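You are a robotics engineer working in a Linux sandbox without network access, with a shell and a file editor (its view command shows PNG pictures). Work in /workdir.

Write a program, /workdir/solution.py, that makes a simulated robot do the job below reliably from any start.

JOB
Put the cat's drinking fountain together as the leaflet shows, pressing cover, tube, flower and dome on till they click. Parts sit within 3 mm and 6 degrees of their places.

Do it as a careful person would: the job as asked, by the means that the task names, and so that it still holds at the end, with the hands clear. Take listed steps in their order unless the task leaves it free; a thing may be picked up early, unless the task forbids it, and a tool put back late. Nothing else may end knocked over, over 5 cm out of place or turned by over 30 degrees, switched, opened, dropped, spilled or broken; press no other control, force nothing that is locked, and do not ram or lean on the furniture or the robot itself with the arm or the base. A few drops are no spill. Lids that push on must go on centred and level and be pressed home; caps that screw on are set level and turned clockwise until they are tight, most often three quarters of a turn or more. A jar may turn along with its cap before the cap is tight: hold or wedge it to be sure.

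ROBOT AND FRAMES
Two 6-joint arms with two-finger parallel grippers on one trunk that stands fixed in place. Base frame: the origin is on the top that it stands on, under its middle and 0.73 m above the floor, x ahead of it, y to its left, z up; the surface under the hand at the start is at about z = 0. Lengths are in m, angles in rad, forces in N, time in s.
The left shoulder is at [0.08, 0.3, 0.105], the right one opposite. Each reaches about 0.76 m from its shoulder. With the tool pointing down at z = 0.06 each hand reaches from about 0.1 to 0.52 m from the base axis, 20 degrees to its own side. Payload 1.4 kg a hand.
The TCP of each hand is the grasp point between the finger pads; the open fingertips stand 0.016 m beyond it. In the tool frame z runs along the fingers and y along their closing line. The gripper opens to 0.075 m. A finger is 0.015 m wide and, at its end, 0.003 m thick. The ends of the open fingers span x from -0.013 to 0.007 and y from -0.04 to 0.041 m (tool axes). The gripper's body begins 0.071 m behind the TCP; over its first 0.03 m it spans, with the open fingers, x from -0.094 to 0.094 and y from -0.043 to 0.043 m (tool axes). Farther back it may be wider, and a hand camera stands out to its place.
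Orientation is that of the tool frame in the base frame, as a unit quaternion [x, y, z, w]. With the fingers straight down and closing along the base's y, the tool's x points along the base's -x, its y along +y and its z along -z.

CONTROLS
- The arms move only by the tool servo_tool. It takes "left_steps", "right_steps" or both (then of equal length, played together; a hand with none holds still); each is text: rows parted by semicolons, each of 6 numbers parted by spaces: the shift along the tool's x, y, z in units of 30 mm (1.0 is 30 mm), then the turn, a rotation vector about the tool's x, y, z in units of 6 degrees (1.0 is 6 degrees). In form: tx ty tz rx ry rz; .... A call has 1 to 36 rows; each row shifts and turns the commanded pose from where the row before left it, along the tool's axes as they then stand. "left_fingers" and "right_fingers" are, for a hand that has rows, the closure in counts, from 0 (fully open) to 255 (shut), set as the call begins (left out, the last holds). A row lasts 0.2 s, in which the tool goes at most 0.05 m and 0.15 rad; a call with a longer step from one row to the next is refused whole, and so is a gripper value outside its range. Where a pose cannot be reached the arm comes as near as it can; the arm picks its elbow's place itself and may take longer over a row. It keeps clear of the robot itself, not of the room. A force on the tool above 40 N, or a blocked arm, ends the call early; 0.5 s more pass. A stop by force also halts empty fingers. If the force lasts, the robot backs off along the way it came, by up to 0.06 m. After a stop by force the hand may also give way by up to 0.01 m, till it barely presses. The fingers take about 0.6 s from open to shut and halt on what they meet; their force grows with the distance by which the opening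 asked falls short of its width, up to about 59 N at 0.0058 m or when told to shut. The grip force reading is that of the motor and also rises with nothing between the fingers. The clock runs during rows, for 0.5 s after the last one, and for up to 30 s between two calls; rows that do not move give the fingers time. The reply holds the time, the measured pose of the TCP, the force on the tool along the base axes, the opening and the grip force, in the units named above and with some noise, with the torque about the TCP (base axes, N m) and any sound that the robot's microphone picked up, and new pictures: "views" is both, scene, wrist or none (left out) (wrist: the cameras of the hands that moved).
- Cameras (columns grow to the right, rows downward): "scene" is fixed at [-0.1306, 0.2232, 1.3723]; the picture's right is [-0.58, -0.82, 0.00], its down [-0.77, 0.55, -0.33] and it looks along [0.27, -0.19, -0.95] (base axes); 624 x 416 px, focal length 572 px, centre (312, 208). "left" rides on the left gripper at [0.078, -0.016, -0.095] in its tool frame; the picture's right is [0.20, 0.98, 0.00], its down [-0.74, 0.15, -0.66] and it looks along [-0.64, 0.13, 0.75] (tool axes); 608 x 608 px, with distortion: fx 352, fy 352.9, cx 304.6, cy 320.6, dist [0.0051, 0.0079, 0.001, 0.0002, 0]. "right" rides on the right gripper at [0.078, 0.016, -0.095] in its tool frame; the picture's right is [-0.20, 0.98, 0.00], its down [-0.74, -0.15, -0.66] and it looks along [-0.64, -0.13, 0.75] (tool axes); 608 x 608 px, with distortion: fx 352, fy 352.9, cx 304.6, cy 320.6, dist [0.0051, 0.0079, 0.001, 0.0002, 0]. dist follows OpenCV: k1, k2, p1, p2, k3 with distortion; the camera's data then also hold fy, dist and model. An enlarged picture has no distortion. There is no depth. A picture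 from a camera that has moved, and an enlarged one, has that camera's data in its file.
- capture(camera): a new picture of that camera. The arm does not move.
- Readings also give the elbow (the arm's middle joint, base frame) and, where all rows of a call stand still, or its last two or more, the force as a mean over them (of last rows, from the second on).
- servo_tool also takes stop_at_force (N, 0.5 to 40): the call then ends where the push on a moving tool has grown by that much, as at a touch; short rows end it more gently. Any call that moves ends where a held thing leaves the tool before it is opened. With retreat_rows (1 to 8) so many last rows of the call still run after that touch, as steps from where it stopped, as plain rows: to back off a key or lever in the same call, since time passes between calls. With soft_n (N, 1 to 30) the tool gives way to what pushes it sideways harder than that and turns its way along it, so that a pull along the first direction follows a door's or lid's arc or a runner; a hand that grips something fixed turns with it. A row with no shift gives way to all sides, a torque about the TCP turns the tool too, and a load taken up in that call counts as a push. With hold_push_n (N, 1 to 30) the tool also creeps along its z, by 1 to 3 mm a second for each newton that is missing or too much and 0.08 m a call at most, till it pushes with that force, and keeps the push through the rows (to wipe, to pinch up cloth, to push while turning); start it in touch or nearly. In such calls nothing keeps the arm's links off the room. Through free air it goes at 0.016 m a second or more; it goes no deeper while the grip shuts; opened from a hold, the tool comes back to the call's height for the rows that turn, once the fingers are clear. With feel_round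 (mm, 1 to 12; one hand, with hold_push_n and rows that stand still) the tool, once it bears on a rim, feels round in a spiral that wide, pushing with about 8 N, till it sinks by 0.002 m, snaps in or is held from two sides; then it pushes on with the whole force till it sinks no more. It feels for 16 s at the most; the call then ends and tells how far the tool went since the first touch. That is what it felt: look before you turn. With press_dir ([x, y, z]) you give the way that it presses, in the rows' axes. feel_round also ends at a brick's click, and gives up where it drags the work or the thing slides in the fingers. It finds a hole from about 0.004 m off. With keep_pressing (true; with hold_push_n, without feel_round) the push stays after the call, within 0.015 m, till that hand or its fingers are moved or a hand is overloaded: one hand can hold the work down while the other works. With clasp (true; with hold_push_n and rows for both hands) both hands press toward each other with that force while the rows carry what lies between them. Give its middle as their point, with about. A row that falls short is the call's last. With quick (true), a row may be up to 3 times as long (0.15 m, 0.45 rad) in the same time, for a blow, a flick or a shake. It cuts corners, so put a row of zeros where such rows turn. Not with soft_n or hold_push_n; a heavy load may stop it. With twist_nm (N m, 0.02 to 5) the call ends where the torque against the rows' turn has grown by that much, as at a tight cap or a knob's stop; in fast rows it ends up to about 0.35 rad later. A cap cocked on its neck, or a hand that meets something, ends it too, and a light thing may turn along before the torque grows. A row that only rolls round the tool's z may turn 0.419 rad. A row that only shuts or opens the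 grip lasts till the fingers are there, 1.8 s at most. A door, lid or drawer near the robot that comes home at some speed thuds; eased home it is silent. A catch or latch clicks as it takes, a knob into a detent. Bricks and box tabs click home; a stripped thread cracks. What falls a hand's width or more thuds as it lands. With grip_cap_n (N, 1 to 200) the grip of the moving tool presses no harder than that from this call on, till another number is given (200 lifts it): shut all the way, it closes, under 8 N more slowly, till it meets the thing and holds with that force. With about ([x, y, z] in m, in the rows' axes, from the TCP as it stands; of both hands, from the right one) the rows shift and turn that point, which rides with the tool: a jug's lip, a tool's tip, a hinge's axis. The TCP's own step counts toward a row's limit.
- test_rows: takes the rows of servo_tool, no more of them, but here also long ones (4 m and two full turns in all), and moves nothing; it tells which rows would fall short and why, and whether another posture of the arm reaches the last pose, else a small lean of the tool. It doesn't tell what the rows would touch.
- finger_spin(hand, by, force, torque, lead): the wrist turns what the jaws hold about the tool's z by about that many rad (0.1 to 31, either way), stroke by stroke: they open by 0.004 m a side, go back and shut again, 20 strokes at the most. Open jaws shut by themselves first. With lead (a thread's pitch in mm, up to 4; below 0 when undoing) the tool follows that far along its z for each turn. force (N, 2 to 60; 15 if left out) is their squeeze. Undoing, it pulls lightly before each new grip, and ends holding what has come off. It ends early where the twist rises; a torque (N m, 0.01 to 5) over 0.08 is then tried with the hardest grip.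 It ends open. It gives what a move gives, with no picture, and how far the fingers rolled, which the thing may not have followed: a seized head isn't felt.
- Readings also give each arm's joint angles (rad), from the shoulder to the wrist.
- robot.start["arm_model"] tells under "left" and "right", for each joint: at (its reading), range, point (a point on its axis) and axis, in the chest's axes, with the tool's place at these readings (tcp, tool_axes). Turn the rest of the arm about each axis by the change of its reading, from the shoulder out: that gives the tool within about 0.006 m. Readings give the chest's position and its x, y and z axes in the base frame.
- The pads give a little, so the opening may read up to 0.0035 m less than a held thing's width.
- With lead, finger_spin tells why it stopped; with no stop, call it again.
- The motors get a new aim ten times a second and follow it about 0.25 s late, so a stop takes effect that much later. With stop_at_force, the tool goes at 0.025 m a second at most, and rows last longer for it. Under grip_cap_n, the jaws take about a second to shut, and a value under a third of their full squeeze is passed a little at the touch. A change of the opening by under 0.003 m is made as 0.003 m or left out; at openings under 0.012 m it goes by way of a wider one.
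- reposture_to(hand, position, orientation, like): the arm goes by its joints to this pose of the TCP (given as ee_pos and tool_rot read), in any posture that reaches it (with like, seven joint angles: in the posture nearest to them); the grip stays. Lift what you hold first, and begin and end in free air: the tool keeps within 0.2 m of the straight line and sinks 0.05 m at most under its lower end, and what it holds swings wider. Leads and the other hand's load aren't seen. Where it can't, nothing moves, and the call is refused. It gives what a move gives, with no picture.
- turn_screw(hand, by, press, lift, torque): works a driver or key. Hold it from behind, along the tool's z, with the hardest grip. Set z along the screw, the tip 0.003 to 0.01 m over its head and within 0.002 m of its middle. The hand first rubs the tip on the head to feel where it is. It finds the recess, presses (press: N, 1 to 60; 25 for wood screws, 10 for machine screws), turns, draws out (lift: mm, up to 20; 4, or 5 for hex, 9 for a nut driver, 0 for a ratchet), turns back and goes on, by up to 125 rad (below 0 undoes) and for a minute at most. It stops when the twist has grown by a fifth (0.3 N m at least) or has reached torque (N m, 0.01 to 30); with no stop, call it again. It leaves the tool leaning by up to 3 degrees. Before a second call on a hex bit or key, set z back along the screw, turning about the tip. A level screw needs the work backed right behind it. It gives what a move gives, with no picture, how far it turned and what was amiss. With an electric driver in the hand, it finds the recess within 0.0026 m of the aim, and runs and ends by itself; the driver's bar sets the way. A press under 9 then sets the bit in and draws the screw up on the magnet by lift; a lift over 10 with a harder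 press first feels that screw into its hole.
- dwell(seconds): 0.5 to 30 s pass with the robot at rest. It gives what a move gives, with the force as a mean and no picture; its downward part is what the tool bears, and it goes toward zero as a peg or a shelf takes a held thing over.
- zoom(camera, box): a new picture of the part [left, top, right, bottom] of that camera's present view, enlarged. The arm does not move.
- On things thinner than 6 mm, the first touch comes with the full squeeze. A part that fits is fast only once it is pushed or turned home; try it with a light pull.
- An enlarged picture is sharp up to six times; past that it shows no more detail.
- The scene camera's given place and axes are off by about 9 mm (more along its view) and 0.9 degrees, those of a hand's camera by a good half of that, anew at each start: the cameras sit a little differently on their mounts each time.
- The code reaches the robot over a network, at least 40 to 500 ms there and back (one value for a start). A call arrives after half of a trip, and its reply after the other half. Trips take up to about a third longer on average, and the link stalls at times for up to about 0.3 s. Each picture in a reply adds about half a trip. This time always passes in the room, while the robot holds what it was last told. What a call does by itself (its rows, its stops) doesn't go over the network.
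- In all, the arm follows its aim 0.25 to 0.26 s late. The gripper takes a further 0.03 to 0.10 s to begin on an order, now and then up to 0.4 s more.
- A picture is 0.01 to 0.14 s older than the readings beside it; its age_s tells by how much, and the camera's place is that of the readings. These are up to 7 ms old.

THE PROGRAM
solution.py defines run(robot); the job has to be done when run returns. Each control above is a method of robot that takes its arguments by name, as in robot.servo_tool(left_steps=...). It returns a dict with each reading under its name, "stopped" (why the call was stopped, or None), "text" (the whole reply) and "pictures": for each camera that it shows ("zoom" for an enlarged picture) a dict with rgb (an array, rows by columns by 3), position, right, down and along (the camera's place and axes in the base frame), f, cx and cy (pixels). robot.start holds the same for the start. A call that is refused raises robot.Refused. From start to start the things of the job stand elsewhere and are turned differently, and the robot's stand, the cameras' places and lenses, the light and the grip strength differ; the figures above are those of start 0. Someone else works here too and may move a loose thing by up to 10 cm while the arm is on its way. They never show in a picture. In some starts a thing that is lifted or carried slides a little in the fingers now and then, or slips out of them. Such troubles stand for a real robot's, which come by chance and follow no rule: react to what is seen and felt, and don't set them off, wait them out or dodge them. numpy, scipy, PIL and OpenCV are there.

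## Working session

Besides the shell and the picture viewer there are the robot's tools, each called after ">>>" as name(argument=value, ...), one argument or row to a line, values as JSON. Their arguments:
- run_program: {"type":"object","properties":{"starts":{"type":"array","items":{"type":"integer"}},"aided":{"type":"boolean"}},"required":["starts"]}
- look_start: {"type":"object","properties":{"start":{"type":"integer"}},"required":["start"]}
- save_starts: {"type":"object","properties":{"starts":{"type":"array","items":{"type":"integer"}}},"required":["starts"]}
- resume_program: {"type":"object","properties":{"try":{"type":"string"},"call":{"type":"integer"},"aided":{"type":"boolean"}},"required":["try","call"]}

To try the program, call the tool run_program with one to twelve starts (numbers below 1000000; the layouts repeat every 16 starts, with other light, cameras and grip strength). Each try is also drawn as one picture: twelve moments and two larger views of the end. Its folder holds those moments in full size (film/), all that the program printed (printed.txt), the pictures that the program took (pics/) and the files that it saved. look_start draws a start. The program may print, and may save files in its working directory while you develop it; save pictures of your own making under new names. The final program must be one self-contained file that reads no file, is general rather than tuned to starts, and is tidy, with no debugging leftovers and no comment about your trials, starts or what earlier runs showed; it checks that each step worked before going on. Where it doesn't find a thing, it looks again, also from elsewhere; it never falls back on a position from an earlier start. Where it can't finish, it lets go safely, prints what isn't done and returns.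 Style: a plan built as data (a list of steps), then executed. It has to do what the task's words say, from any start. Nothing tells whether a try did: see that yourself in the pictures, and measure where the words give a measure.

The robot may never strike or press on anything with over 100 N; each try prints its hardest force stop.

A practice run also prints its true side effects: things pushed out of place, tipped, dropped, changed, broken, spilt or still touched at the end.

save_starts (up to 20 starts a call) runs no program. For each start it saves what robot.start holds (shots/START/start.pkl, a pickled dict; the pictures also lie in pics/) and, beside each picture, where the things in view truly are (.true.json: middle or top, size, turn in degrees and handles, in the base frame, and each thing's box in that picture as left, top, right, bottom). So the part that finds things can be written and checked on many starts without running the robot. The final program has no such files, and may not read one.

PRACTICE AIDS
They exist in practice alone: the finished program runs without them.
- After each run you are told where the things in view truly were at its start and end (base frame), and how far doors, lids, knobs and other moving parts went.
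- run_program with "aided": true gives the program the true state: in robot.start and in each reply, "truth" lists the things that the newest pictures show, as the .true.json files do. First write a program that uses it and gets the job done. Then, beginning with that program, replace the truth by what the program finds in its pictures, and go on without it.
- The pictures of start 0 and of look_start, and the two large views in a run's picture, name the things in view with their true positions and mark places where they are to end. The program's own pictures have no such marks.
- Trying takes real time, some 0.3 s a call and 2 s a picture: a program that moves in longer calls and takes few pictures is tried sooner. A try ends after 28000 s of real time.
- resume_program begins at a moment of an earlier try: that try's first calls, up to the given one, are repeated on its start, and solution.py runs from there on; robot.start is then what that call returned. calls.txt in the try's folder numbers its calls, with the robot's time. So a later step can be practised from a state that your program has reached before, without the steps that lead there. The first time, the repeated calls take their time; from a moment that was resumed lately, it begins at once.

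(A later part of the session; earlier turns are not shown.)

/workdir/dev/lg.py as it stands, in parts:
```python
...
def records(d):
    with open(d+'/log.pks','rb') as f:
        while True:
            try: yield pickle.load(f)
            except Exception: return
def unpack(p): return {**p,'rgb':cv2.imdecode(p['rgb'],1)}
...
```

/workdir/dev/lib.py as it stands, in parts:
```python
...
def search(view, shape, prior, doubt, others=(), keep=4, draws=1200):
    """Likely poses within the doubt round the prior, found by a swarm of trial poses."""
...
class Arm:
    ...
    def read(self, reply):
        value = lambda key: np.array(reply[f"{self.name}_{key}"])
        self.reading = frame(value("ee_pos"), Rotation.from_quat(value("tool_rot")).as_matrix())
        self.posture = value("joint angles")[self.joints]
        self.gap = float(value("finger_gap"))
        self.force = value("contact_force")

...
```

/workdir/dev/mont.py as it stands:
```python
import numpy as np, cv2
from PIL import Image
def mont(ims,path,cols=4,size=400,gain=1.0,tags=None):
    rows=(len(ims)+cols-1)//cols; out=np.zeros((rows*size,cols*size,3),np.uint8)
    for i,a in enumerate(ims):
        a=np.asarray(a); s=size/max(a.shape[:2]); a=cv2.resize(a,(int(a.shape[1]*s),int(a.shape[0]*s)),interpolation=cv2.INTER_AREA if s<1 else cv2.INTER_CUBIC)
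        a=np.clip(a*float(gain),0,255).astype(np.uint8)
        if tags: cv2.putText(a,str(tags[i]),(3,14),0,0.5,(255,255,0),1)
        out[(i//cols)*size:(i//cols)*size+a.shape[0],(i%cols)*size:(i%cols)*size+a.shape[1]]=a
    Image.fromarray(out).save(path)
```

View /workdir/pics/a.png

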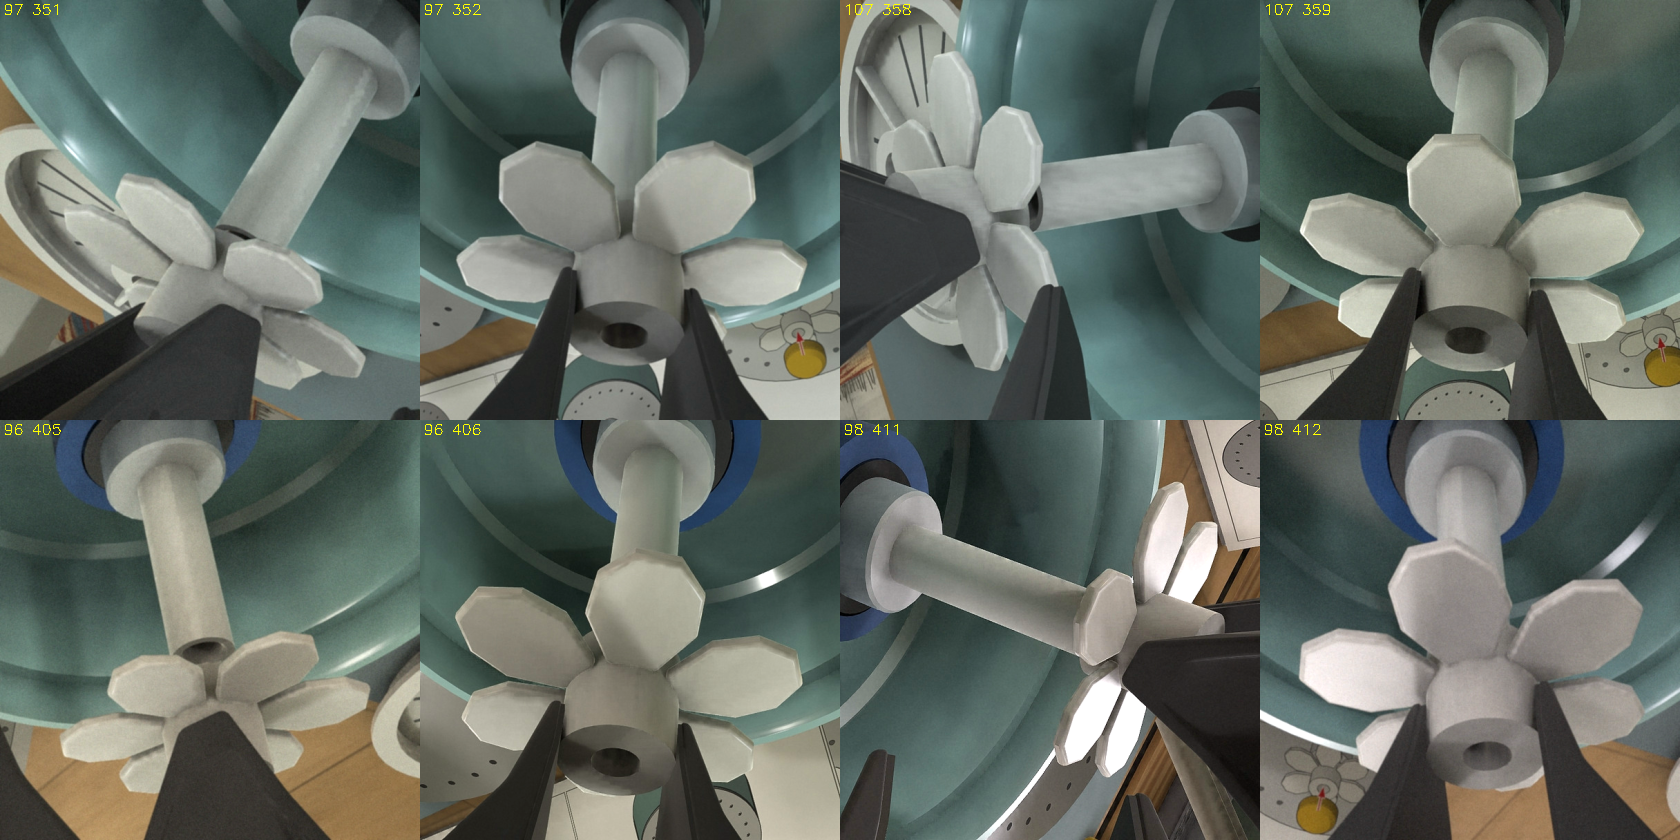

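```bash
cd /workdir/dev; cat ../src/20_view.py; cat geo.py | head -40
```

```text
# ---------------------------------------------------------------- pictures and model fitting

class Camera:
    """A pinhole camera at a pose, with the bodies that stand in its way."""

    def __init__(self, picture):
        self.f = float(picture["f"])
        self.centre = np.array([picture["cx"], picture["cy"]]) - 0.5
        self.size = np.array(np.shape(picture["rgb"])[1::-1])
        self.pose, self.blockers = np.eye(4), []

    @property
    def eye(self):
        return self.pose[:3, 3]

    def project(self, points):
        local = (points - self.eye) @ self.pose[:3, :3]
        return self.centre + self.f * local[..., :2] / np.maximum(local[..., 2:], 0.01)

    def rays(self, pixels):
        flat = (np.asarray(pixels) - self.centre) / self.f
        return np.concatenate([flat, np.ones_like(flat[..., :1])], -1) @ self.pose[:3, :3].T

    def contains(self, pixels, margin=4):
        return np.all((pixels > margin) & (pixels < self.size - 1 - margin), -1)

    def hidden(self, points, others=()):
        hidden = ~self.contains(self.project(points))
        for shape, pose in [*others, *self.blockers]:
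            back = inverse(pose)
            hidden[~hidden] = shape.hides(carry(back, points[~hidden]), carry(back, self.eye))
        return hidden

    def visible_edges(self, shape, pose, others=()):
        """The edge points and tangents of a shape, in its own frame, that are in plain view."""
        points, tangents = shape.edges(carry(inverse(pose), self.eye))
        seen = ~self.hidden(carry(pose, points), [(shape, pose), *others])
        return points[seen], tangents[seen]

    def share_seen(self, shape, pose, others):
        """How much of what a shape turns toward the camera is not hidden by anything else."""
        points = shape.edges(carry(inverse(pose), self.eye))[0]
        points = points[::len(points) // 90 + 1]
        points = carry(pose, points[~shape.hides(points, carry(inverse(pose), self.eye))])
        return np.mean(~self.hidden(points, [other for other in others if other[0] is not shape]))

    def edge_normals(self, points, tangents):
        along = self.project(points + tangents * 1e-4) - self.project(points)
        return unit(along[..., ::-1] * [-1, 1])


class View(Camera):
    """One picture, and the edges that it shows."""
    BINS = 8

    def __init__(self, picture):
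        super().__init__(picture)
        self.rgb = np.asarray(picture["rgb"], np.uint8)
        if "dist" in picture:
            lens, ideal = np.eye(3), np.diag([self.f, self.f, 1.0])
            lens[0, 0], lens[1, 1] = self.f, picture.get("fy", self.f)
            lens[:2, 2] = ideal[:2, 2] = self.centre
            maps = cv2.initUndistortRectifyMap(lens, np.asarray(picture["dist"], float), None,
                                               ideal, tuple(map(int, self.size)), cv2.CV_32FC1)
            self.rgb = cv2.remap(self.rgb, *maps, cv2.INTER_CUBIC, borderMode=cv2.BORDER_REPLICATE)
        self._find_edges(0.8 if "dist" in picture else 1.2)

    def _find_edges(self, blur):
        image = cv2.GaussianBlur(self.rgb.astype(np.float32), (0, 0), blur)
        grey = image.mean(2)
        layers = np.dstack([grey, 0.5 * (image[..., 0] - image[..., 2])])
        gx, gy = (cv2.Scharr(layers, cv2.CV_32F, *d, scale=1 / 32) for d in ((1, 0), (0, 1)))
        xx, yy, xy = (gx * gx).sum(2), (gy * gy).sum(2), (gx * gy).sum(2)
        strength = np.sqrt(xx + yy)
        heading = 0.5 * np.arctan2(2 * xy, xx - yy)
        relative = strength / np.sqrt(cv2.GaussianBlur(grey, (0, 0), 3) + 10)
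        level = 100 * relative / (np.percentile(relative[grey < 250], 30) + 0.002)
        level = np.minimum(level, 30000)
        found = cv2.Canny((level * np.cos(heading)).astype(np.int16),
                          (level * np.sin(heading)).astype(np.int16), 330, 600, L2gradient=True)
        found[:3], found[-3:], found[:, :3], found[:, -3:] = 0, 0, 0, 0
        rows, columns = np.nonzero(found)
        self.headings = heading[rows, columns]
        normals = polar(1, self.headings)
        pixels = np.c_[columns, rows].astype(np.float32)
        before, low, middle, high, after = (sample(strength, pixels + k * normals)
                                            for k in (-2.7 * blur, -1, 0, 1, 2.7 * blur))
        peak = np.clip(0.5 * (high - low) / np.maximum(2 * middle - low - high, 1e-6), -0.7, 0.7)
        crisp = np.minimum(before, after) < 0.42 * middle
        self.edge_points = (pixels + peak[:, None] * normals)[crisp]
        self.headings = self.headings[crisp]
        self.contrasts = relative[rows, columns][crisp]
        faintness = np.maximum(-np.log2(self.contrasts), 0) * blur
        self.edge_tree = cKDTree(np.c_[self.edge_points, polar(3, 2 * self.headings), faintness])

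    @cached_property
    def gaps(self):
        """For each direction, every pixel's distance (in quarters) to the next edge that runs so."""
        gaps = np.empty((self.BINS, *self.size[::-1]), np.uint8)
        for k in range(self.BINS):
            alike = np.cos(2 * (self.headings - k * np.pi / self.BINS)) > np.cos(48 * DEG)
            alike &= self.contrasts > 0.25
            empty = np.ones(self.size[::-1], np.uint8)
            columns, rows = np.round(self.edge_points[alike]).astype(int).T
            empty[rows, columns] = 0
            gaps[k] = np.minimum(4 * cv2.distanceTransform(empty, cv2.DIST_L2, 3) + 0.5, 255)
        return gaps

    @cached_property
    def free(self):
        """For each pixel: 0 where the hand hides the room, rising to 1 well inside the rest."""
        columns, rows = (np.arange(0, size, 8) + 3.5 for size in self.size)
        pixels = np.stack(np.meshgrid(columns, rows), -1).reshape(-1, 2)
        seen = ~self.hidden(self.eye + 0.3 * self.rays(pixels)).reshape(len(rows), len(columns))
        inside = cv2.distanceTransform(seen.astype(np.uint8), cv2.DIST_L2, 3)
        return cv2.resize(np.clip(inside / 4 - 0.3, 0, 1), tuple(map(int, self.size))) ** 3

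    def match(self, points, tangents):
        """For edge points in the room: the offset (px) to the nearest like edge in the picture,
        the distance to it, and how the offset changes as the point moves."""
        pixels, normals = self.project(points), self.edge_normals(points, tangents)
        headings = np.arctan2(normals[:, 1], normals[:, 0])
        _, nearest = self.edge_tree.query(np.c_[pixels, polar(3, 2 * headings), 0 * headings])
        apart = self.edge_points[nearest] - pixels
        offsets = np.sum(apart * normals, 1)
        aside = np.abs(apart[:, 0] * normals[:, 1] - apart[:, 1] * normals[:, 0])
        distance = np.hypot(offsets, np.maximum(aside - 1.5, 0))
        distance = np.hypot(distance, np.maximum(1.8 - 6 * self.contrasts[nearest], 0))
        distance[np.cos(2 * (self.headings[nearest] - headings)) < 0.6] += 50
        depth = (points - self.eye) @ self.pose[:3, 2]
        slope = np.c_[self.f * normals, -np.sum((pixels - self.centre) * normals, 1)]
        return offsets, distance, slope / depth[:, None] @ self.pose[:3, :3].T


def sample(image, pixels):
    """Interpolated values of an image at the given (column, row) places."""
    count = len(pixels)
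    padded = np.resize(np.asarray(pixels, np.float32), (count // 1000 + 1, 1000, 2))
    values = cv2.remap(image, padded, None, cv2.INTER_LINEAR, borderMode=cv2.BORDER_REPLICATE)
    return values.reshape(-1, *image.shape[2:])[:count]

from lib import *
from mont import *
import pickle,time
def bar(x0,x1,w,a=0):
    p=np.array([[x0,-w/2],[x1,-w/2],[x1,w/2],[x0,w/2]]); c,s=np.cos(a),np.sin(a); return p@np.array([[c,s],[-s,c]])
P={}
P['cordless pump']=(dict(R=21,h=24.5,rc=12.7,ri=10.2,H=29,hf=24.5,r1=7,r2=5.5,h2=23),lambda p:Shape([(0,0),(p['R'],0),(p['R'],p['h']),(p['rc'],p['h']),(p['rc'],p['H']),(p['ri'],p['H']),(p['ri'],p['hf']),(p['r1'],p['hf']),(p['r2'],p['h2']),(p['r2'],10),(0,10)],faint=(9,)),['R'])
P['impeller']=(dict(rm=5,h1=14,h2=15.2,R=9,H=24.5,rh=3,w=1.2,Rv=9),lambda p:Shape([(0,0),(p['rm'],0),(p['rm'],p['h1']),(p['R'],p['h1']),(p['R'],p['h2']),(p['rh'],p['h2']),(p['rh'],p['H']),(0,p['H'])],faint=(5,),slabs=[(bar(p['rh'],p['Rv'],p['w'],k*np.pi/3),p['h2'],p['H']) for k in range(6)],fold=6),['R'])
P['foam ring']=(dict(R=29,r=21.5,H=19),lambda p:Shape([(p['r'],0),(p['R'],0),(p['R'],p['H']),(p['r'],p['H'])]),['R'])
P['impeller cover']=(dict(R=16.5,h1=14,r2=15.5,h2=15,rn=4.8,h3=22.5,rt=4,H=24,rd=3),lambda p:Shape([(0,0),(p['R'],0),(p['R'],p['h1']),(p['r2'],p['h2']),(p['rn'],p['h2']),(p['rn'],p['h3']),(p['rt'],p['H']),(p['rd'],p['H']),(0,p['H'])],faint=(5,)),['R'])
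P['riser tube']=(dict(R=8,r=5,H=58),lambda p:Shape([(p['r'],0),(p['R'],0),(p['R'],p['H']),(p['r'],p['H'])]),['R'])
P['flower dome']=(dict(R=16,h1=10,r2=13,h2=14.5,r3=7,h3=17.3,H=18),lambda p:Shape([(0,0),(p['R'],0),(p['R'],p['h1']),(p['r2'],p['h2']),(p['r3'],p['h3']),(0,p['H'])],faint=(3,4)),['R'])
P['filter dish']=(dict(R=83.5,h1=9,h2=12,ri=72,hf=2.5,rh=16.5,H=25,r=8.5,ro=74,w=3,hd=11),lambda p:Shape([(p['r'],0),(p['ro'],0),(p['ro'],p['h1']),(p['R'],p['h1']),(p['R'],p['h2']),(p['ri'],p['h2']),(p['ri'],p['hf']),(p['rh'],p['hf']),(p['rh'],p['H']),(p['r'],p['H'])],slabs=[(bar(p['rh'],p['ri'],p['w'],a),p['hf'],p['hd']) for a in (np.pi/2,-np.pi/2)],fold=2),['R'])
P['drinking plate']=(dict(R=90,h1=7,h2=10,rh=14,H=24,r=8.5,hh=10),lambda p:Shape([(p['r'],p['h1']),(p['R'],p['h1']),(p['R'],p['h2']),(p['rh'],p['hh']),(p['rh'],p['H']),(p['r'],p['H'])]),['R'])
P['fountain basin']=(dict(R=90,H=76,ri=86,hl=62,rl=78,hf=4,ro=26,hr=8,rr=22.5,rb=88,rc=74,hc=7),lambda p:Shape([(0,0),(p['rb'],0),(p['R'],2),(p['R'],p['H']),(p['ri'],p['H']),(p['ri'],p['hl']),(p['rl'],p['hl']),(p['rl'],p['hc']),(p['rc'],p['hf']),(p['ro'],p['hf']),(p['ro'],p['hr']),(p['rr'],p['hr']),(p['rr'],p['hf']),(0,p['hf'])],faint=(2,)),['R'])
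P['holder']=(dict(R=13,H=10,r1=6.3,r=5.3,h=9),lambda p:Shape([(p['r'],0),(p['R'],0),(p['R'],p['H']),(p['r1'],p['H']),(p['r'],p['h'])]),['R'])
P['peg']=(dict(R=4.3,h=12.5,r=3.5,H=14),lambda p:Shape([(0,0),(p['R'],0),(p['R'],p['h']),(p['r'],p['H']),(0,p['H'])],faint=(2,)),['H'])
P['flower spout']=(dict(R=13,H=26,r=5,hp=14,r0=8),lambda p:Shape([(p['r'],0),(p['R'],0),(p['R'],p['H']),(p['r'],p['H'])]),['R'])
def campose(p): return frame(p['position'],Rotation.from_matrix(np.c_[p['right'],p['down'],p['along']]).as_matrix())
def draw(v,items,gain=1.5,scale=1):
    a=np.clip(v.rgb*gain,0,255).astype(np.uint8)
    if scale!=1: a=cv2.resize(a,None,fx=scale,fy=scale,interpolation=cv2.INTER_CUBIC)
    for k,(sh,T) in enumerate(items):
        pts,tan=v.visible_edges(sh,T,[it for j,it in enumerate(items) if j!=k])
        if not len(pts): continue
        o,d,_,_=edge_terms(v,pts,tan,T)
        for u,dd in zip(v.project(carry(T,pts)),d):
            cv2.circle(a,tuple((((u+0.5)*scale-0.5)*16).astype(int)),20,(0,255,0) if dd<1.2 else (255,0,0),-1,cv2.LINE_AA,4)
    return a
def truthpose(t):
    R=turn(Z*t['yaw']*DEG)
    if t['tilt']==90: R=R@turn(Y*np.pi/2)
    if t['tilt']==180: R=R@turn(X*np.pi)
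    return frame(np.array(t['centre'])-R[:,2]*t['size'][2]/2,R)
MOUNT={h:frame([0.078,sg*0.016,-0.095],Rotation.from_matrix([[-sg*0.203,-0.739,-0.643],[0.979,-sg*0.153,-sg*0.133],[0,-0.657,0.754]]).as_matrix()) for h,sg in (('left',-1),('right',1))}
MOUNTS=pickle.load(open('/workdir/dev/mounts.pkl','rb'))
FB=[[(8,-.7,17),(-6,-.7,17),(8,4,15),(-6,4,15),(8,-.7,-14),(8,9,-14),(-33,-.7,-14),(-33,7,-14)],
    [(8,-.7,-14),(8,9,-14),(-33,-.7,-14),(-33,7,-14),(8,-.7,-72),(8,34,-72),(-92,-.7,-64),(-92,14,-64),(-92,14,-72)]]
def blockers(gap,tool):
    out=[(Block([(x,y,z) for x in (-100,8) for y in (-90,90) for z in (-69,-90)]),tool)]
```

```bash
cd /workdir; cat src/30_arm.py
```

```text
# ---------------------------------------------------------------- the arms

class Mishap(Exception):
    """Something did not go as it should; the step may be tried again."""


class NoWay(Mishap):
    """A move was not begun, as the arm cannot get there."""


class Linkage:
    """The geometry of one arm; works on many postures at once."""

    def __init__(self, rest, limits, points, axes, tool):
        self.rest, self.limits, self.points, self.axes, self.tool = rest, limits, points, axes, tool
        self.crosses = np.cross(np.eye(3), axes[:, None])

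    def bent(self, errors):
        """The same arm with offsets on its six joints, a lean of its base (two angles) and a
        shift of the tool in the posture of rest."""
        lean = frame(rotation=turn([*errors[6:8], 0]))
        lean[:3, 3] = self.tool[:3, 3] - carry(lean, self.pose(self.rest + errors[:6])[:3, 3])
        lean[:3, 3] += errors[8:11]
        return Linkage(self.rest - errors[:6], self.limits, carry(lean, self.points),
                       self.axes @ lean[:3, :3].T, lean @ self.tool)

    def chain(self, postures):
        """The tool's poses, and a point and the direction of each joint's axis."""
        turned = (postures - self.rest)[..., None, None]
        moves = np.zeros((*postures.shape, 4, 4)) + np.eye(4)
        moves[..., :3, :3] += (np.sin(turned) * self.crosses
                               + (1 - np.cos(turned)) * (self.crosses @ self.crosses))
        moves[..., :3, 3] = self.points - (moves[..., :3, :3] @ self.points[..., None])[..., 0]
        for joint in range(1, 6):
            moves[..., joint, :, :] = moves[..., joint - 1, :, :] @ moves[..., joint, :, :]
        points = (moves[..., :3, :3] @ self.points[..., None])[..., 0] + moves[..., :3, 3]
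        axes = (moves[..., :3, :3] @ self.axes[..., None])[..., 0]
        return moves[..., 5, :, :] @ self.tool, points, axes

    def pose(self, postures):
        if len(postures) > 4000:
            return np.vstack([self.pose(batch) for batch in np.array_split(postures, 100)])
        return self.chain(postures)[0]

    def solve(self, goals, seeds=None):
        """Postures for the given tool poses, and for each whether it is in reach."""
        goals = np.reshape(goals, (-1, 4, 4))
        postures = self.guess(goals) if seeds is None else np.zeros((len(goals), 6)) + seeds
        low, high = self.limits[:, 0] + JOINT_MARGIN, self.limits[:, 1] - JOINT_MARGIN
        weights = np.array([1, 1, 1, 0.2, 0.2, 0.2])
        todo = np.arange(len(goals))
        for _ in range(25):
            tools, points, axes = self.chain(postures[todo])
            turns = turn_vector(goals[todo, :3, :3] @ tools[:, :3, :3].transpose(0, 2, 1))
            errors = np.c_[goals[todo, :3, 3] - tools[:, :3, 3], turns] * weights
            slopes = np.dstack([np.cross(axes, tools[:, None, :3, 3] - points), axes]) * weights
            steps = np.linalg.solve(slopes @ slopes.transpose(0, 2, 1) + 2e-5 * np.eye(6),
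                                    slopes @ errors[..., None])[..., 0]
            postures[todo] += steps / np.maximum(1, np.abs(steps).max(1, keepdims=True) / 0.5)
            todo = todo[np.linalg.norm(errors, axis=1) > 5e-5]
            if not len(todo):
                break
        reached = np.all((postures > low) & (postures < high), 1)
        reached[todo] = False
        return postures, reached

    def guess(self, goals):
        """Postures that face the goals, with the wrist rolled about right."""
        wrist = carry(inverse(self.tool), self.points[4] + self.axes[4]
                      * ((self.points[5] - self.points[4]) @ self.axes[4]))
        outward = (goals[:, :3, :3] @ wrist + goals[:, :3, 3] - self.points[0]) * [1, 1, 0]
        left = np.cross(Z, outward)
        roll = np.arctan2(-np.sum(goals[:, :3, 0] * left, 1), np.sum(goals[:, :3, 1] * left, 1))
        postures = np.tile(self.rest, (len(goals), 1))
        postures[:, 0] = np.arctan2(outward[:, 1], outward[:, 0]) * np.sign(self.axes[0, 2])
        postures[:, 5] = roll * np.sign(self.axes[5, 2])
        return postures


JOINT_MARGIN = 0.03
FRICTION = np.array([5, 10, 7, 6, 6, 7]) * 1e-3     # how far each joint trails its command
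STIFFNESS = np.array([80, 80, 80, 10, 10, 10])      # N m per rad
SHOULDER = np.eye(6)[1]
SHAKE = 0.016 * (-0.75) ** np.arange(7)             # a dying wiggle that frees the joints
FULL_GAP = 0.075
ARM_RADIUS = 0.045
JOINT_SWEEP = np.array([0.4, 0.4, 0.35, 0.25, 0.2, 0.1])    # about how far a joint swings the hand
PAD = np.array([1, 0, 12]) * MM         # the point between the fingertips that takes hold

# One finger, in tool axes, with y counted outward from its gripping face.
FINGER_TIP = [(7, 0, 16), (-5, 0, 16), (7, 3, 14), (-5, 3, 14),
              (7, 0, -13), (7, 8, -13), (-30, 0, -13), (-30, 6, -13)]
FINGER_ROOT = [(7, 0, -13), (7, 8, -13), (-30, 0, -13), (-30, 6, -13),
               (7, 0, -71), (7, 28, -60), (-90, 0, -66), (-90, 10, -66), (-90, 10, -71)]
FINGER_OUTLINE = [[(7.05, 3.12, 13.1), (7.02, 7.39, -10.8)], [(7.27, 8.48, -14.8), (7.26, 22, -47)],
                  [(5, 0, 15), (-4, 0, 14.9)], [(-8.19, -0.48, 10.15), (-51.54, 2.36, -37.4)]]
PALM = box((-94, 8), (-48, 48), (-105, -69))
WRIST = box((-82, -6), (-38, 38), (-215, -105))
CAMERA = box((8, 100), (-40, 40), (-125, -71))


def span(start, end):
    """About how far the hand travels between postures."""
    return np.linalg.norm((end - start) * JOINT_SWEEP, axis=-1)


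def sweep(start, end, spacing=0.012):
    """Postures along the straight way between two, the last one included."""
    return np.linspace(start, end, int(span(start, end) / spacing) + 2)[1:]


def both_fingers(points, gap):
    return [(np.array(points) + [0, gap / 2 / MM, 0]) * [1, side, 1] for side in (-1, 1)]


@lru_cache(None)
def hand_blocks(gap_mm):
    fingers = [Block(corners) for piece in (FINGER_TIP, FINGER_ROOT)
               for corners in both_fingers(piece, gap_mm * MM)]
    return [*fingers, PALM, WRIST, CAMERA]


@lru_cache(None)
def hand_skin(gap_mm):
    return np.vstack([block.skin((3 if k < 2 else 8) * MM)
                      for k, block in enumerate(hand_blocks(gap_mm))])


class Arm:
    """One arm with its gripper and camera. Poses are true ones, as far as they are known."""

    def __init__(self, robot, name):
        self.robot, self.name = robot, name
        model = robot.start["arm_model"][name]
        self.joints = np.linalg.norm(model["axis"], axis=1) > 0.5
        rest, limits, points, axes = (np.array(model[key])[self.joints]
                                      for key in ("at", "range", "point", "axis"))
        chest = np.array(robot.start["chest position"])
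        tool = frame(model["tcp"] + chest, upright(np.transpose(model["tool_axes"])))
        self.told = self.true = Linkage(rest, limits, points + chest, unit(axes), tool)
        self.side = np.sign(points[0, 1])
        self.mount_error = self.finger_mount = np.eye(4)
        self.held = self.hold = self.grip = None    # the thing in the fingers, how, and at what pose
        self.read(robot.start)
        self.lens = robot.start["pictures"][name]
        self.mount = inverse(self.reading) @ camera_pose(self.lens)
        self.other = None
        self.clicked = False                # whether a click has been heard in this arm's moves
        self.failures = []                  # postures from which something went wrong
        self.aim = self.reading             # where the present command would bring the reading

    def read(self, reply):
        value = lambda key: np.array(reply[f"{self.name}_{key}"])
        self.reading = frame(value("ee_pos"), Rotation.from_quat(value("tool_rot")).as_matrix())
        self.posture = value("joint angles")[self.joints]
        self.gap = float(value("finger_gap"))
        self.force = value("contact_force")

    def corrected(self, posture, reading, linkage=None):
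        return (linkage or self.true).pose(posture) @ inverse(self.told.pose(posture)) @ reading

    @property
    def tool(self):
        return self.corrected(self.posture, self.reading)

    @property
    def blocks(self):
        return hand_blocks(round(self.gap / MM))

    def bad_luck(self, postures):
        """For each posture, about how many things have gone wrong from there."""
        return sum(1.5 * np.exp(-np.sum((postures - failure) ** 2, 1) / 0.1) for failure in self.failures)

    def posture_at(self, heading, radius, height, pitch, roll):
        """The posture that holds the tool so, seen from the arm's base; angles in degrees,
        counted toward the other arm."""
        facing = turn(-self.side * heading * DEG * Z)
        rotation = facing @ turn(-pitch * DEG * Y) @ turn(-self.side * roll * DEG * Z) @ turn(np.pi * Y)
        position = self.told.points[0] * [1, 1, 0] + facing @ [radius, 0, height]
        postures, reached = self.told.solve(frame(position, rotation))
        return postures[0] if reached[0] else None

    def rows(self, postures, pace):
        """The rows that lead from the present aim through the postures, and the pose after each."""
        rows, poses, here = [], [], self.aim
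        for pose in self.told.pose(np.array(postures)):
            step = between(here, pose)
            count = int(max(np.linalg.norm(step[:3]), np.linalg.norm(step[3:]) / 3.5) / pace) + 1
            for _ in range(count):
                rows.append((step.reshape(2, 3) / count @ here[:3, :3] / [[0.03], [6 * DEG]]).ravel())
                here = nudged(here, step / count)
                poses.append(here)
        return rows, poses

    def steps(self, rows):
        text = "; ".join(" ".join(f"{value:.4f}" for value in row) for row in rows)
        return {f"{self.name}_steps": text}

    def send(self, rows, **options):
        try:
            reply = self.robot.servo_tool(**self.steps(rows), **options)
        except self.robot.Refused as refusal:
            raise Mishap(f"a move of the {self.name} arm was refused ({refusal})") from None
        self.clicked |= "snap" in str(reply.get("heard"))
        for arm in self, self.other:
            arm.read(reply)
        for arm in self, self.other:
            if arm.held and arm.gap < min(arm.hold.width / 2, arm.hold.width - 3) * MM:
                raise arm.slipped()
        return reply

    def slipped(self):
        """Notes that the held thing is gone; gives the mishap to be raised."""
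        self.aim, thing = self.reading, self.let_go()
        thing.lose()
        return Mishap(f"the {thing.kind} has slipped out of the fingers")

    def let_go(self):
        """Notes that the held thing now stands by itself."""
        thing, self.held = self.held, None
        thing.pose = self.tool @ self.grip
        return thing

    def obstacle(self, postures):
        """Asks the robot which is the first of the postures that it could not get to, if any."""
        try:
            text = self.robot.test_rows(**self.steps(self.rows(postures, np.inf)[0]))["text"]
        except self.robot.Refused:
            return 0
        row = re.search(r"row (\d+)", text)
        NOTE("test", self.name, len(postures), text[:200]) if row else None
        return int(row[1]) - 1 if row else None

    def follow(self, postures):
        """Moves through the postures."""
        rows, poses = self.rows(postures, 0.04)
        for first in range(0, len(rows), 36):
            reply = self.send(rows[first:first + 36])
            if "left the tool" in str(reply["stopped"]):
                return self.go_on(postures)
            self.aim = poses[first:first + 36][-1]
            short = np.linalg.norm(between(self.aim, self.reading)[:3]) > 0.025
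            if short or reply["stopped"] or "out of reach" in reply["text"]:
                NOTE("cut", re.findall(".*out of reach.*", reply["text"]))
                self.aim = self.reading
            if short or reply["stopped"]:
                raise Mishap(f"the {self.name} arm's move ended early ({reply['stopped']})")

    def go_on(self, postures):
        """Takes up a move that was broken off for a lost load, unless the load is really lost."""
        self.aim = self.reading
        for arm in self, self.other:
            if arm.held:
                arm.measure_grip()
        done = np.argmin(span(self.posture, np.array(postures)))
        if done + 1 < len(postures):
            self.follow(postures[done + 1:])

    def line(self, goal):
        """Postures along the straight line to a tool pose."""
        start, step = self.tool, between(self.tool, goal)
        count = int(max(np.linalg.norm(step[:3]) / 0.012, np.linalg.norm(step[3:]) / 0.08)) + 1
        poses = [nudged(start, step * (k + 1) / count) for k in range(count)]
        postures, reached = self.true.solve(poses, self.posture)
        if not reached[-1]:
            raise NoWay(f"the {self.name} arm cannot reach where it should go")
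        return postures

    def glide(self, goal):
        """A short straight move, with the command leading each joint by its friction."""
        postures = self.line(goal)
        lead = FRICTION * np.tanh((postures - self.posture) / 0.004)
        self.follow([*(postures + lead), postures[-1] + lead[-1]])

    def settle(self, goal, within=1.0 * MM, spot=np.eye(4)):
        """Brings the tool to rest at a pose in free air nearby; what counts is a spot of it."""
        for _ in range(6):
            postures = self.line(goal)
            self.follow([*postures, *(postures[-1] + SHAKE[:, None]), postures[-1]])
            miss = between(self.tool @ spot, goal @ spot)
            self.aim = blend(self.aim, self.reading, 0.8)
            if np.linalg.norm(miss * [1, 1, 0.25, 0.03, 0.03, 0.02]) < within:
                return

    def reach(self, goal, within=1.0 * MM):
        """Glides to a pose close to things, and makes up for what it is left short."""
        self.glide(goal)
        for _ in range(3):
            miss = between(self.tool, goal)
            if np.linalg.norm(miss[:3]) < within:
                return
            self.nudge(miss * 0.8)

    def nudge(self, step):
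        """Moves the command by a step, without regard to where the tool is."""
        self.urge(self.told.solve(nudged(self.aim, step), self.posture)[0][0])

    @property
    def command(self):
        return self.told.solve(self.aim, self.posture)[0][0]

    def urge(self, posture):
        """Gently moves the command to a posture, whether or not the arm is free to follow."""
        rows, poses = self.rows([*sweep(self.command, posture, 0.005)[-30:], posture], 0.01)
        self.aim = poses[-1]
        reply = self.send(rows)
        if "left the tool" in str(reply["stopped"]):
            self.go_on([posture])
        elif reply["stopped"] or "out of reach" in reply["text"]:
            NOTE("cut", re.findall(".*out of reach.*", reply["text"]))
            self.aim = self.reading
            raise Mishap(f"the {self.name} arm's push ended early ({reply['stopped']})")

    def levers(self, point):
        """How far a point that rides with the tool sinks for each joint's turn."""
        _, points, axes = self.true.chain(self.posture)
        return np.cross(axes, point - points) @ -Z

    def bear(self, tool, point, force):
        """Holds the tool at a pose while it presses straight down, through a point."""
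        self.urge(self.true.solve(tool, self.posture)[0][0] + force * self.levers(point) / STIFFNESS)

    def tip_down(self, depth):
        """The turn of the shoulder alone that sinks the tool by that much."""
        return SHOULDER * depth / (self.levers(self.tool[:3, 3]) @ SHOULDER)

    def rise(self, height):
        """Lifts the tool straight up; the shoulder makes up for what that leaves it short."""
        goal = shifted(self.tool, Z * height)
        try:
            self.glide(goal)
        except NoWay:
            self.aim = self.reading
        for _ in range(4):
            short = (goal - self.tool)[2, 3]
            if short < 3 * MM:
                return
            self.urge(self.command - self.tip_down(short))
        raise Mishap(f"the {self.name} hand does not come up")

    def set_fingers(self, gap, squeeze=200):
        fingers = {f"{self.name}_fingers": int(np.clip(255 * (1 - gap / FULL_GAP), 0, 255))}
        for _ in range(3):
            if not self.send(np.zeros((4 if gap else 7, 6)), grip_cap_n=squeeze, **fingers)["stopped"]:
                return
            self.aim = self.reading

    def camera(self, tool):
        """The hand's camera, if the tool stood at this pose."""
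        camera = Camera(self.lens)
        camera.pose = tool @ self.mount_error @ self.mount
        camera.blockers = [(block, tool) for block in self.blocks[:5]] + self.other.bodies()
        return camera

    def bodies(self):
        """The hand and what it holds, as they stand."""
        tool = self.tool
        load = [(self.held.shape, tool @ self.grip)] if self.held else []
        return [(block, tool) for block in self.blocks] + load

    def bones(self, postures):
        """Points along the middle of the upper arm and the forearm."""
        joints = self.true.chain(postures)[1]
        shares = np.linspace(0, 1, 9)[:, None]
        return np.concatenate([joints[..., k, None, :] * (1 - shares) + joints[..., k + 1, None, :] * shares
                               for k in (1, 2)] + [joints[..., 4:5, :]], -2)

    def cloud(self):
        """Points all over the arm and what it holds."""
        ball = unit(np.random.default_rng(0).standard_normal((60, 3))) * ARM_RADIUS
        load = [carry(self.grip, self.held.shape.skin)] if self.held else []
        return np.vstack([carry(self.tool, np.vstack([hand_skin(round(self.gap / MM)), *load])),
                          (self.bones(self.posture)[:, None] + ball).reshape(-1, 3)])

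    @cached_property
    def lookouts(self):
        """A large stock of postures in which the camera looks down at the table."""
        low, high = self.told.limits.T + [[0.08], [-0.08]]
        low, high = np.maximum(low, [-2.2, -1.1, 0.3, 0, 1, -2]), np.minimum(high, [2.2, 1.6, 2.6, 2, 2.1, 2])
        postures = np.random.default_rng(0).uniform(low, high, (150000, 6))
        tools = self.told.pose(postures)
        radius = np.linalg.norm(tools[:, :2, 3] - self.told.points[0, :2], axis=1)
        useful = ((tools[:, 2, 3] > 0.07) & (tools[:, 2, 3] < 0.3) & (tools[:, 2, 2] < -0.55)
                  & (radius > 0.17) & (radius < 0.48) & (tools[:, 0, 3] > 0.02)
                  & (tools[:, 0, 3] < 0.44) & (np.abs(tools[:, 1, 3]) < 0.38))
        return postures[useful]

    def look(self, points=None):
        """A picture: the whole view, or enlarged to show the given points of the room."""
        if points is None:
            return self.view_of(self.robot.capture(camera=self.name)["pictures"][self.name])
        camera = self.camera(self.tool)
        pixels, size = camera.project(points), camera.size
        low, high = np.clip(pixels.min(0), 0, size), np.clip(pixels.max(0), 0, size)
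        side = int(np.clip((high - low).max() + 16, size.min() / 5, size.min()))
        corner = np.clip((low + high - side) / 2, 0, size - side).astype(int)
        reply = self.robot.zoom(camera=self.name, box=[*corner.tolist(), *(corner + side).tolist()])
        return self.view_of(reply["pictures"]["zoom"])

    def view_of(self, picture):
        view = View(picture)
        view.arm, view.posture, view.reading, view.blocks = self, self.posture, self.reading, self.blocks
        view.mount = inverse(self.reading) @ camera_pose(picture)
        view.strangers = self.other.bodies()
        self.place_view(view)
        return view

    def place_view(self, view):
        tool = self.corrected(view.posture, view.reading)
        view.pose = tool @ self.mount_error @ view.mount
        view.blockers = [(block, tool) for block in view.blocks[:5]] + view.strangers

    def measure_grip(self):
        """Looks at what the hand holds, to see how it sits in the fingers."""
        shape, tool, fits = self.held.shape, self.tool, []
        view = self.look(surround(shape, tool @ self.grip, 8 * MM))
        lever = tool[:3, :3] @ (PAD - self.grip[:3, 3])
        for slack in 1, 2.5, 4:
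            doubt = doubt_along(tool[:3, :3], np.array([2 * slack, 0.5, 2 * slack]) * MM,
                                np.array([1.5, 5 * slack, 1.5]) * DEG, lever)
            fits.append(locate([view], shape, tool @ self.grip, doubt))
            if fits[-1].support > 0.48:
                break
        fit = max(fits, key=lambda fit: fit.support)
        grip = inverse(tool) @ fit.pose
        NOTE("grip", self.held, fit, [view], between(self.grip, grip))
        slide = np.linalg.norm(carry(grip @ inverse(self.grip), PAD) - PAD)
        if not self.hold.squeeze and (fit.support < 0.3 or slide > 0.013):
            raise self.slipped()
        if fit.support > 0.4:
            self.grip = grip

    def measure_mount(self):
        """Finds how the camera sits on the hand from where its own open fingers show."""
        outline = Shape(marks=[line for piece in FINGER_OUTLINE for line in both_fingers(piece, self.gap)],
                        fold=1)
        views = [self.look(), self.look(carry(self.tool, outline.corners))]
        for view in views:
            view.blockers = []
        doubt = doubt_of(4 * MM, 0.4 * DEG, 0.4 * DEG)
        fit = locate(views, outline, self.tool, doubt)
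        self.mount_error = self.finger_mount = inverse(fit.pose) @ self.tool @ self.mount_error
        return fit.support


def upright(matrix):
    return Rotation.from_matrix(matrix).as_matrix()


def camera_pose(picture):
    return frame(picture["position"], upright(np.c_[picture["right"], picture["down"], picture["along"]]))
```

```bash
cd /workdir/dev; cat > t51.py <<'E'
from lg import *
from mont import *
import re
ims=[];tags=[]
# last grip picture (tube upright in hand; top end near own camera) and the first compare pair
for s in (97,102,107,96,98,99,103,104,108):
    d=f'/workdir/runs/038_start{s}'
    L=open(d+'/notes.txt').read().split('\n')
    i0=[i for i,l in enumerate(L) if 'STEP tube' in l][0]
    g=[(i,l) for i,l in enumerate(L[:i0]) if 'grip tube' in l][-1]
    ns=[int(g[1].split()[0][1:]), [int(l.split()[0][1:]) for l in L[:i0] if ' compare ' in l][-1]]
    for k,name,kw,r in records(d):
        if k in ns and name=='zoom':
            a=unpack(list(r['pictures'].values())[0])['rgb']; ims.append(np.clip(a*(170/np.percentile(a,90)),0,255).astype(np.uint8)); tags.append(f'{s} {k} '+re.search(r'tilt \S+',g[1])[0])
mont(ims[::2],'/workdir/pics/a.png',cols=3,size=560,tags=tags[::2])
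E
python t51.py
```

```text
(no output)
```

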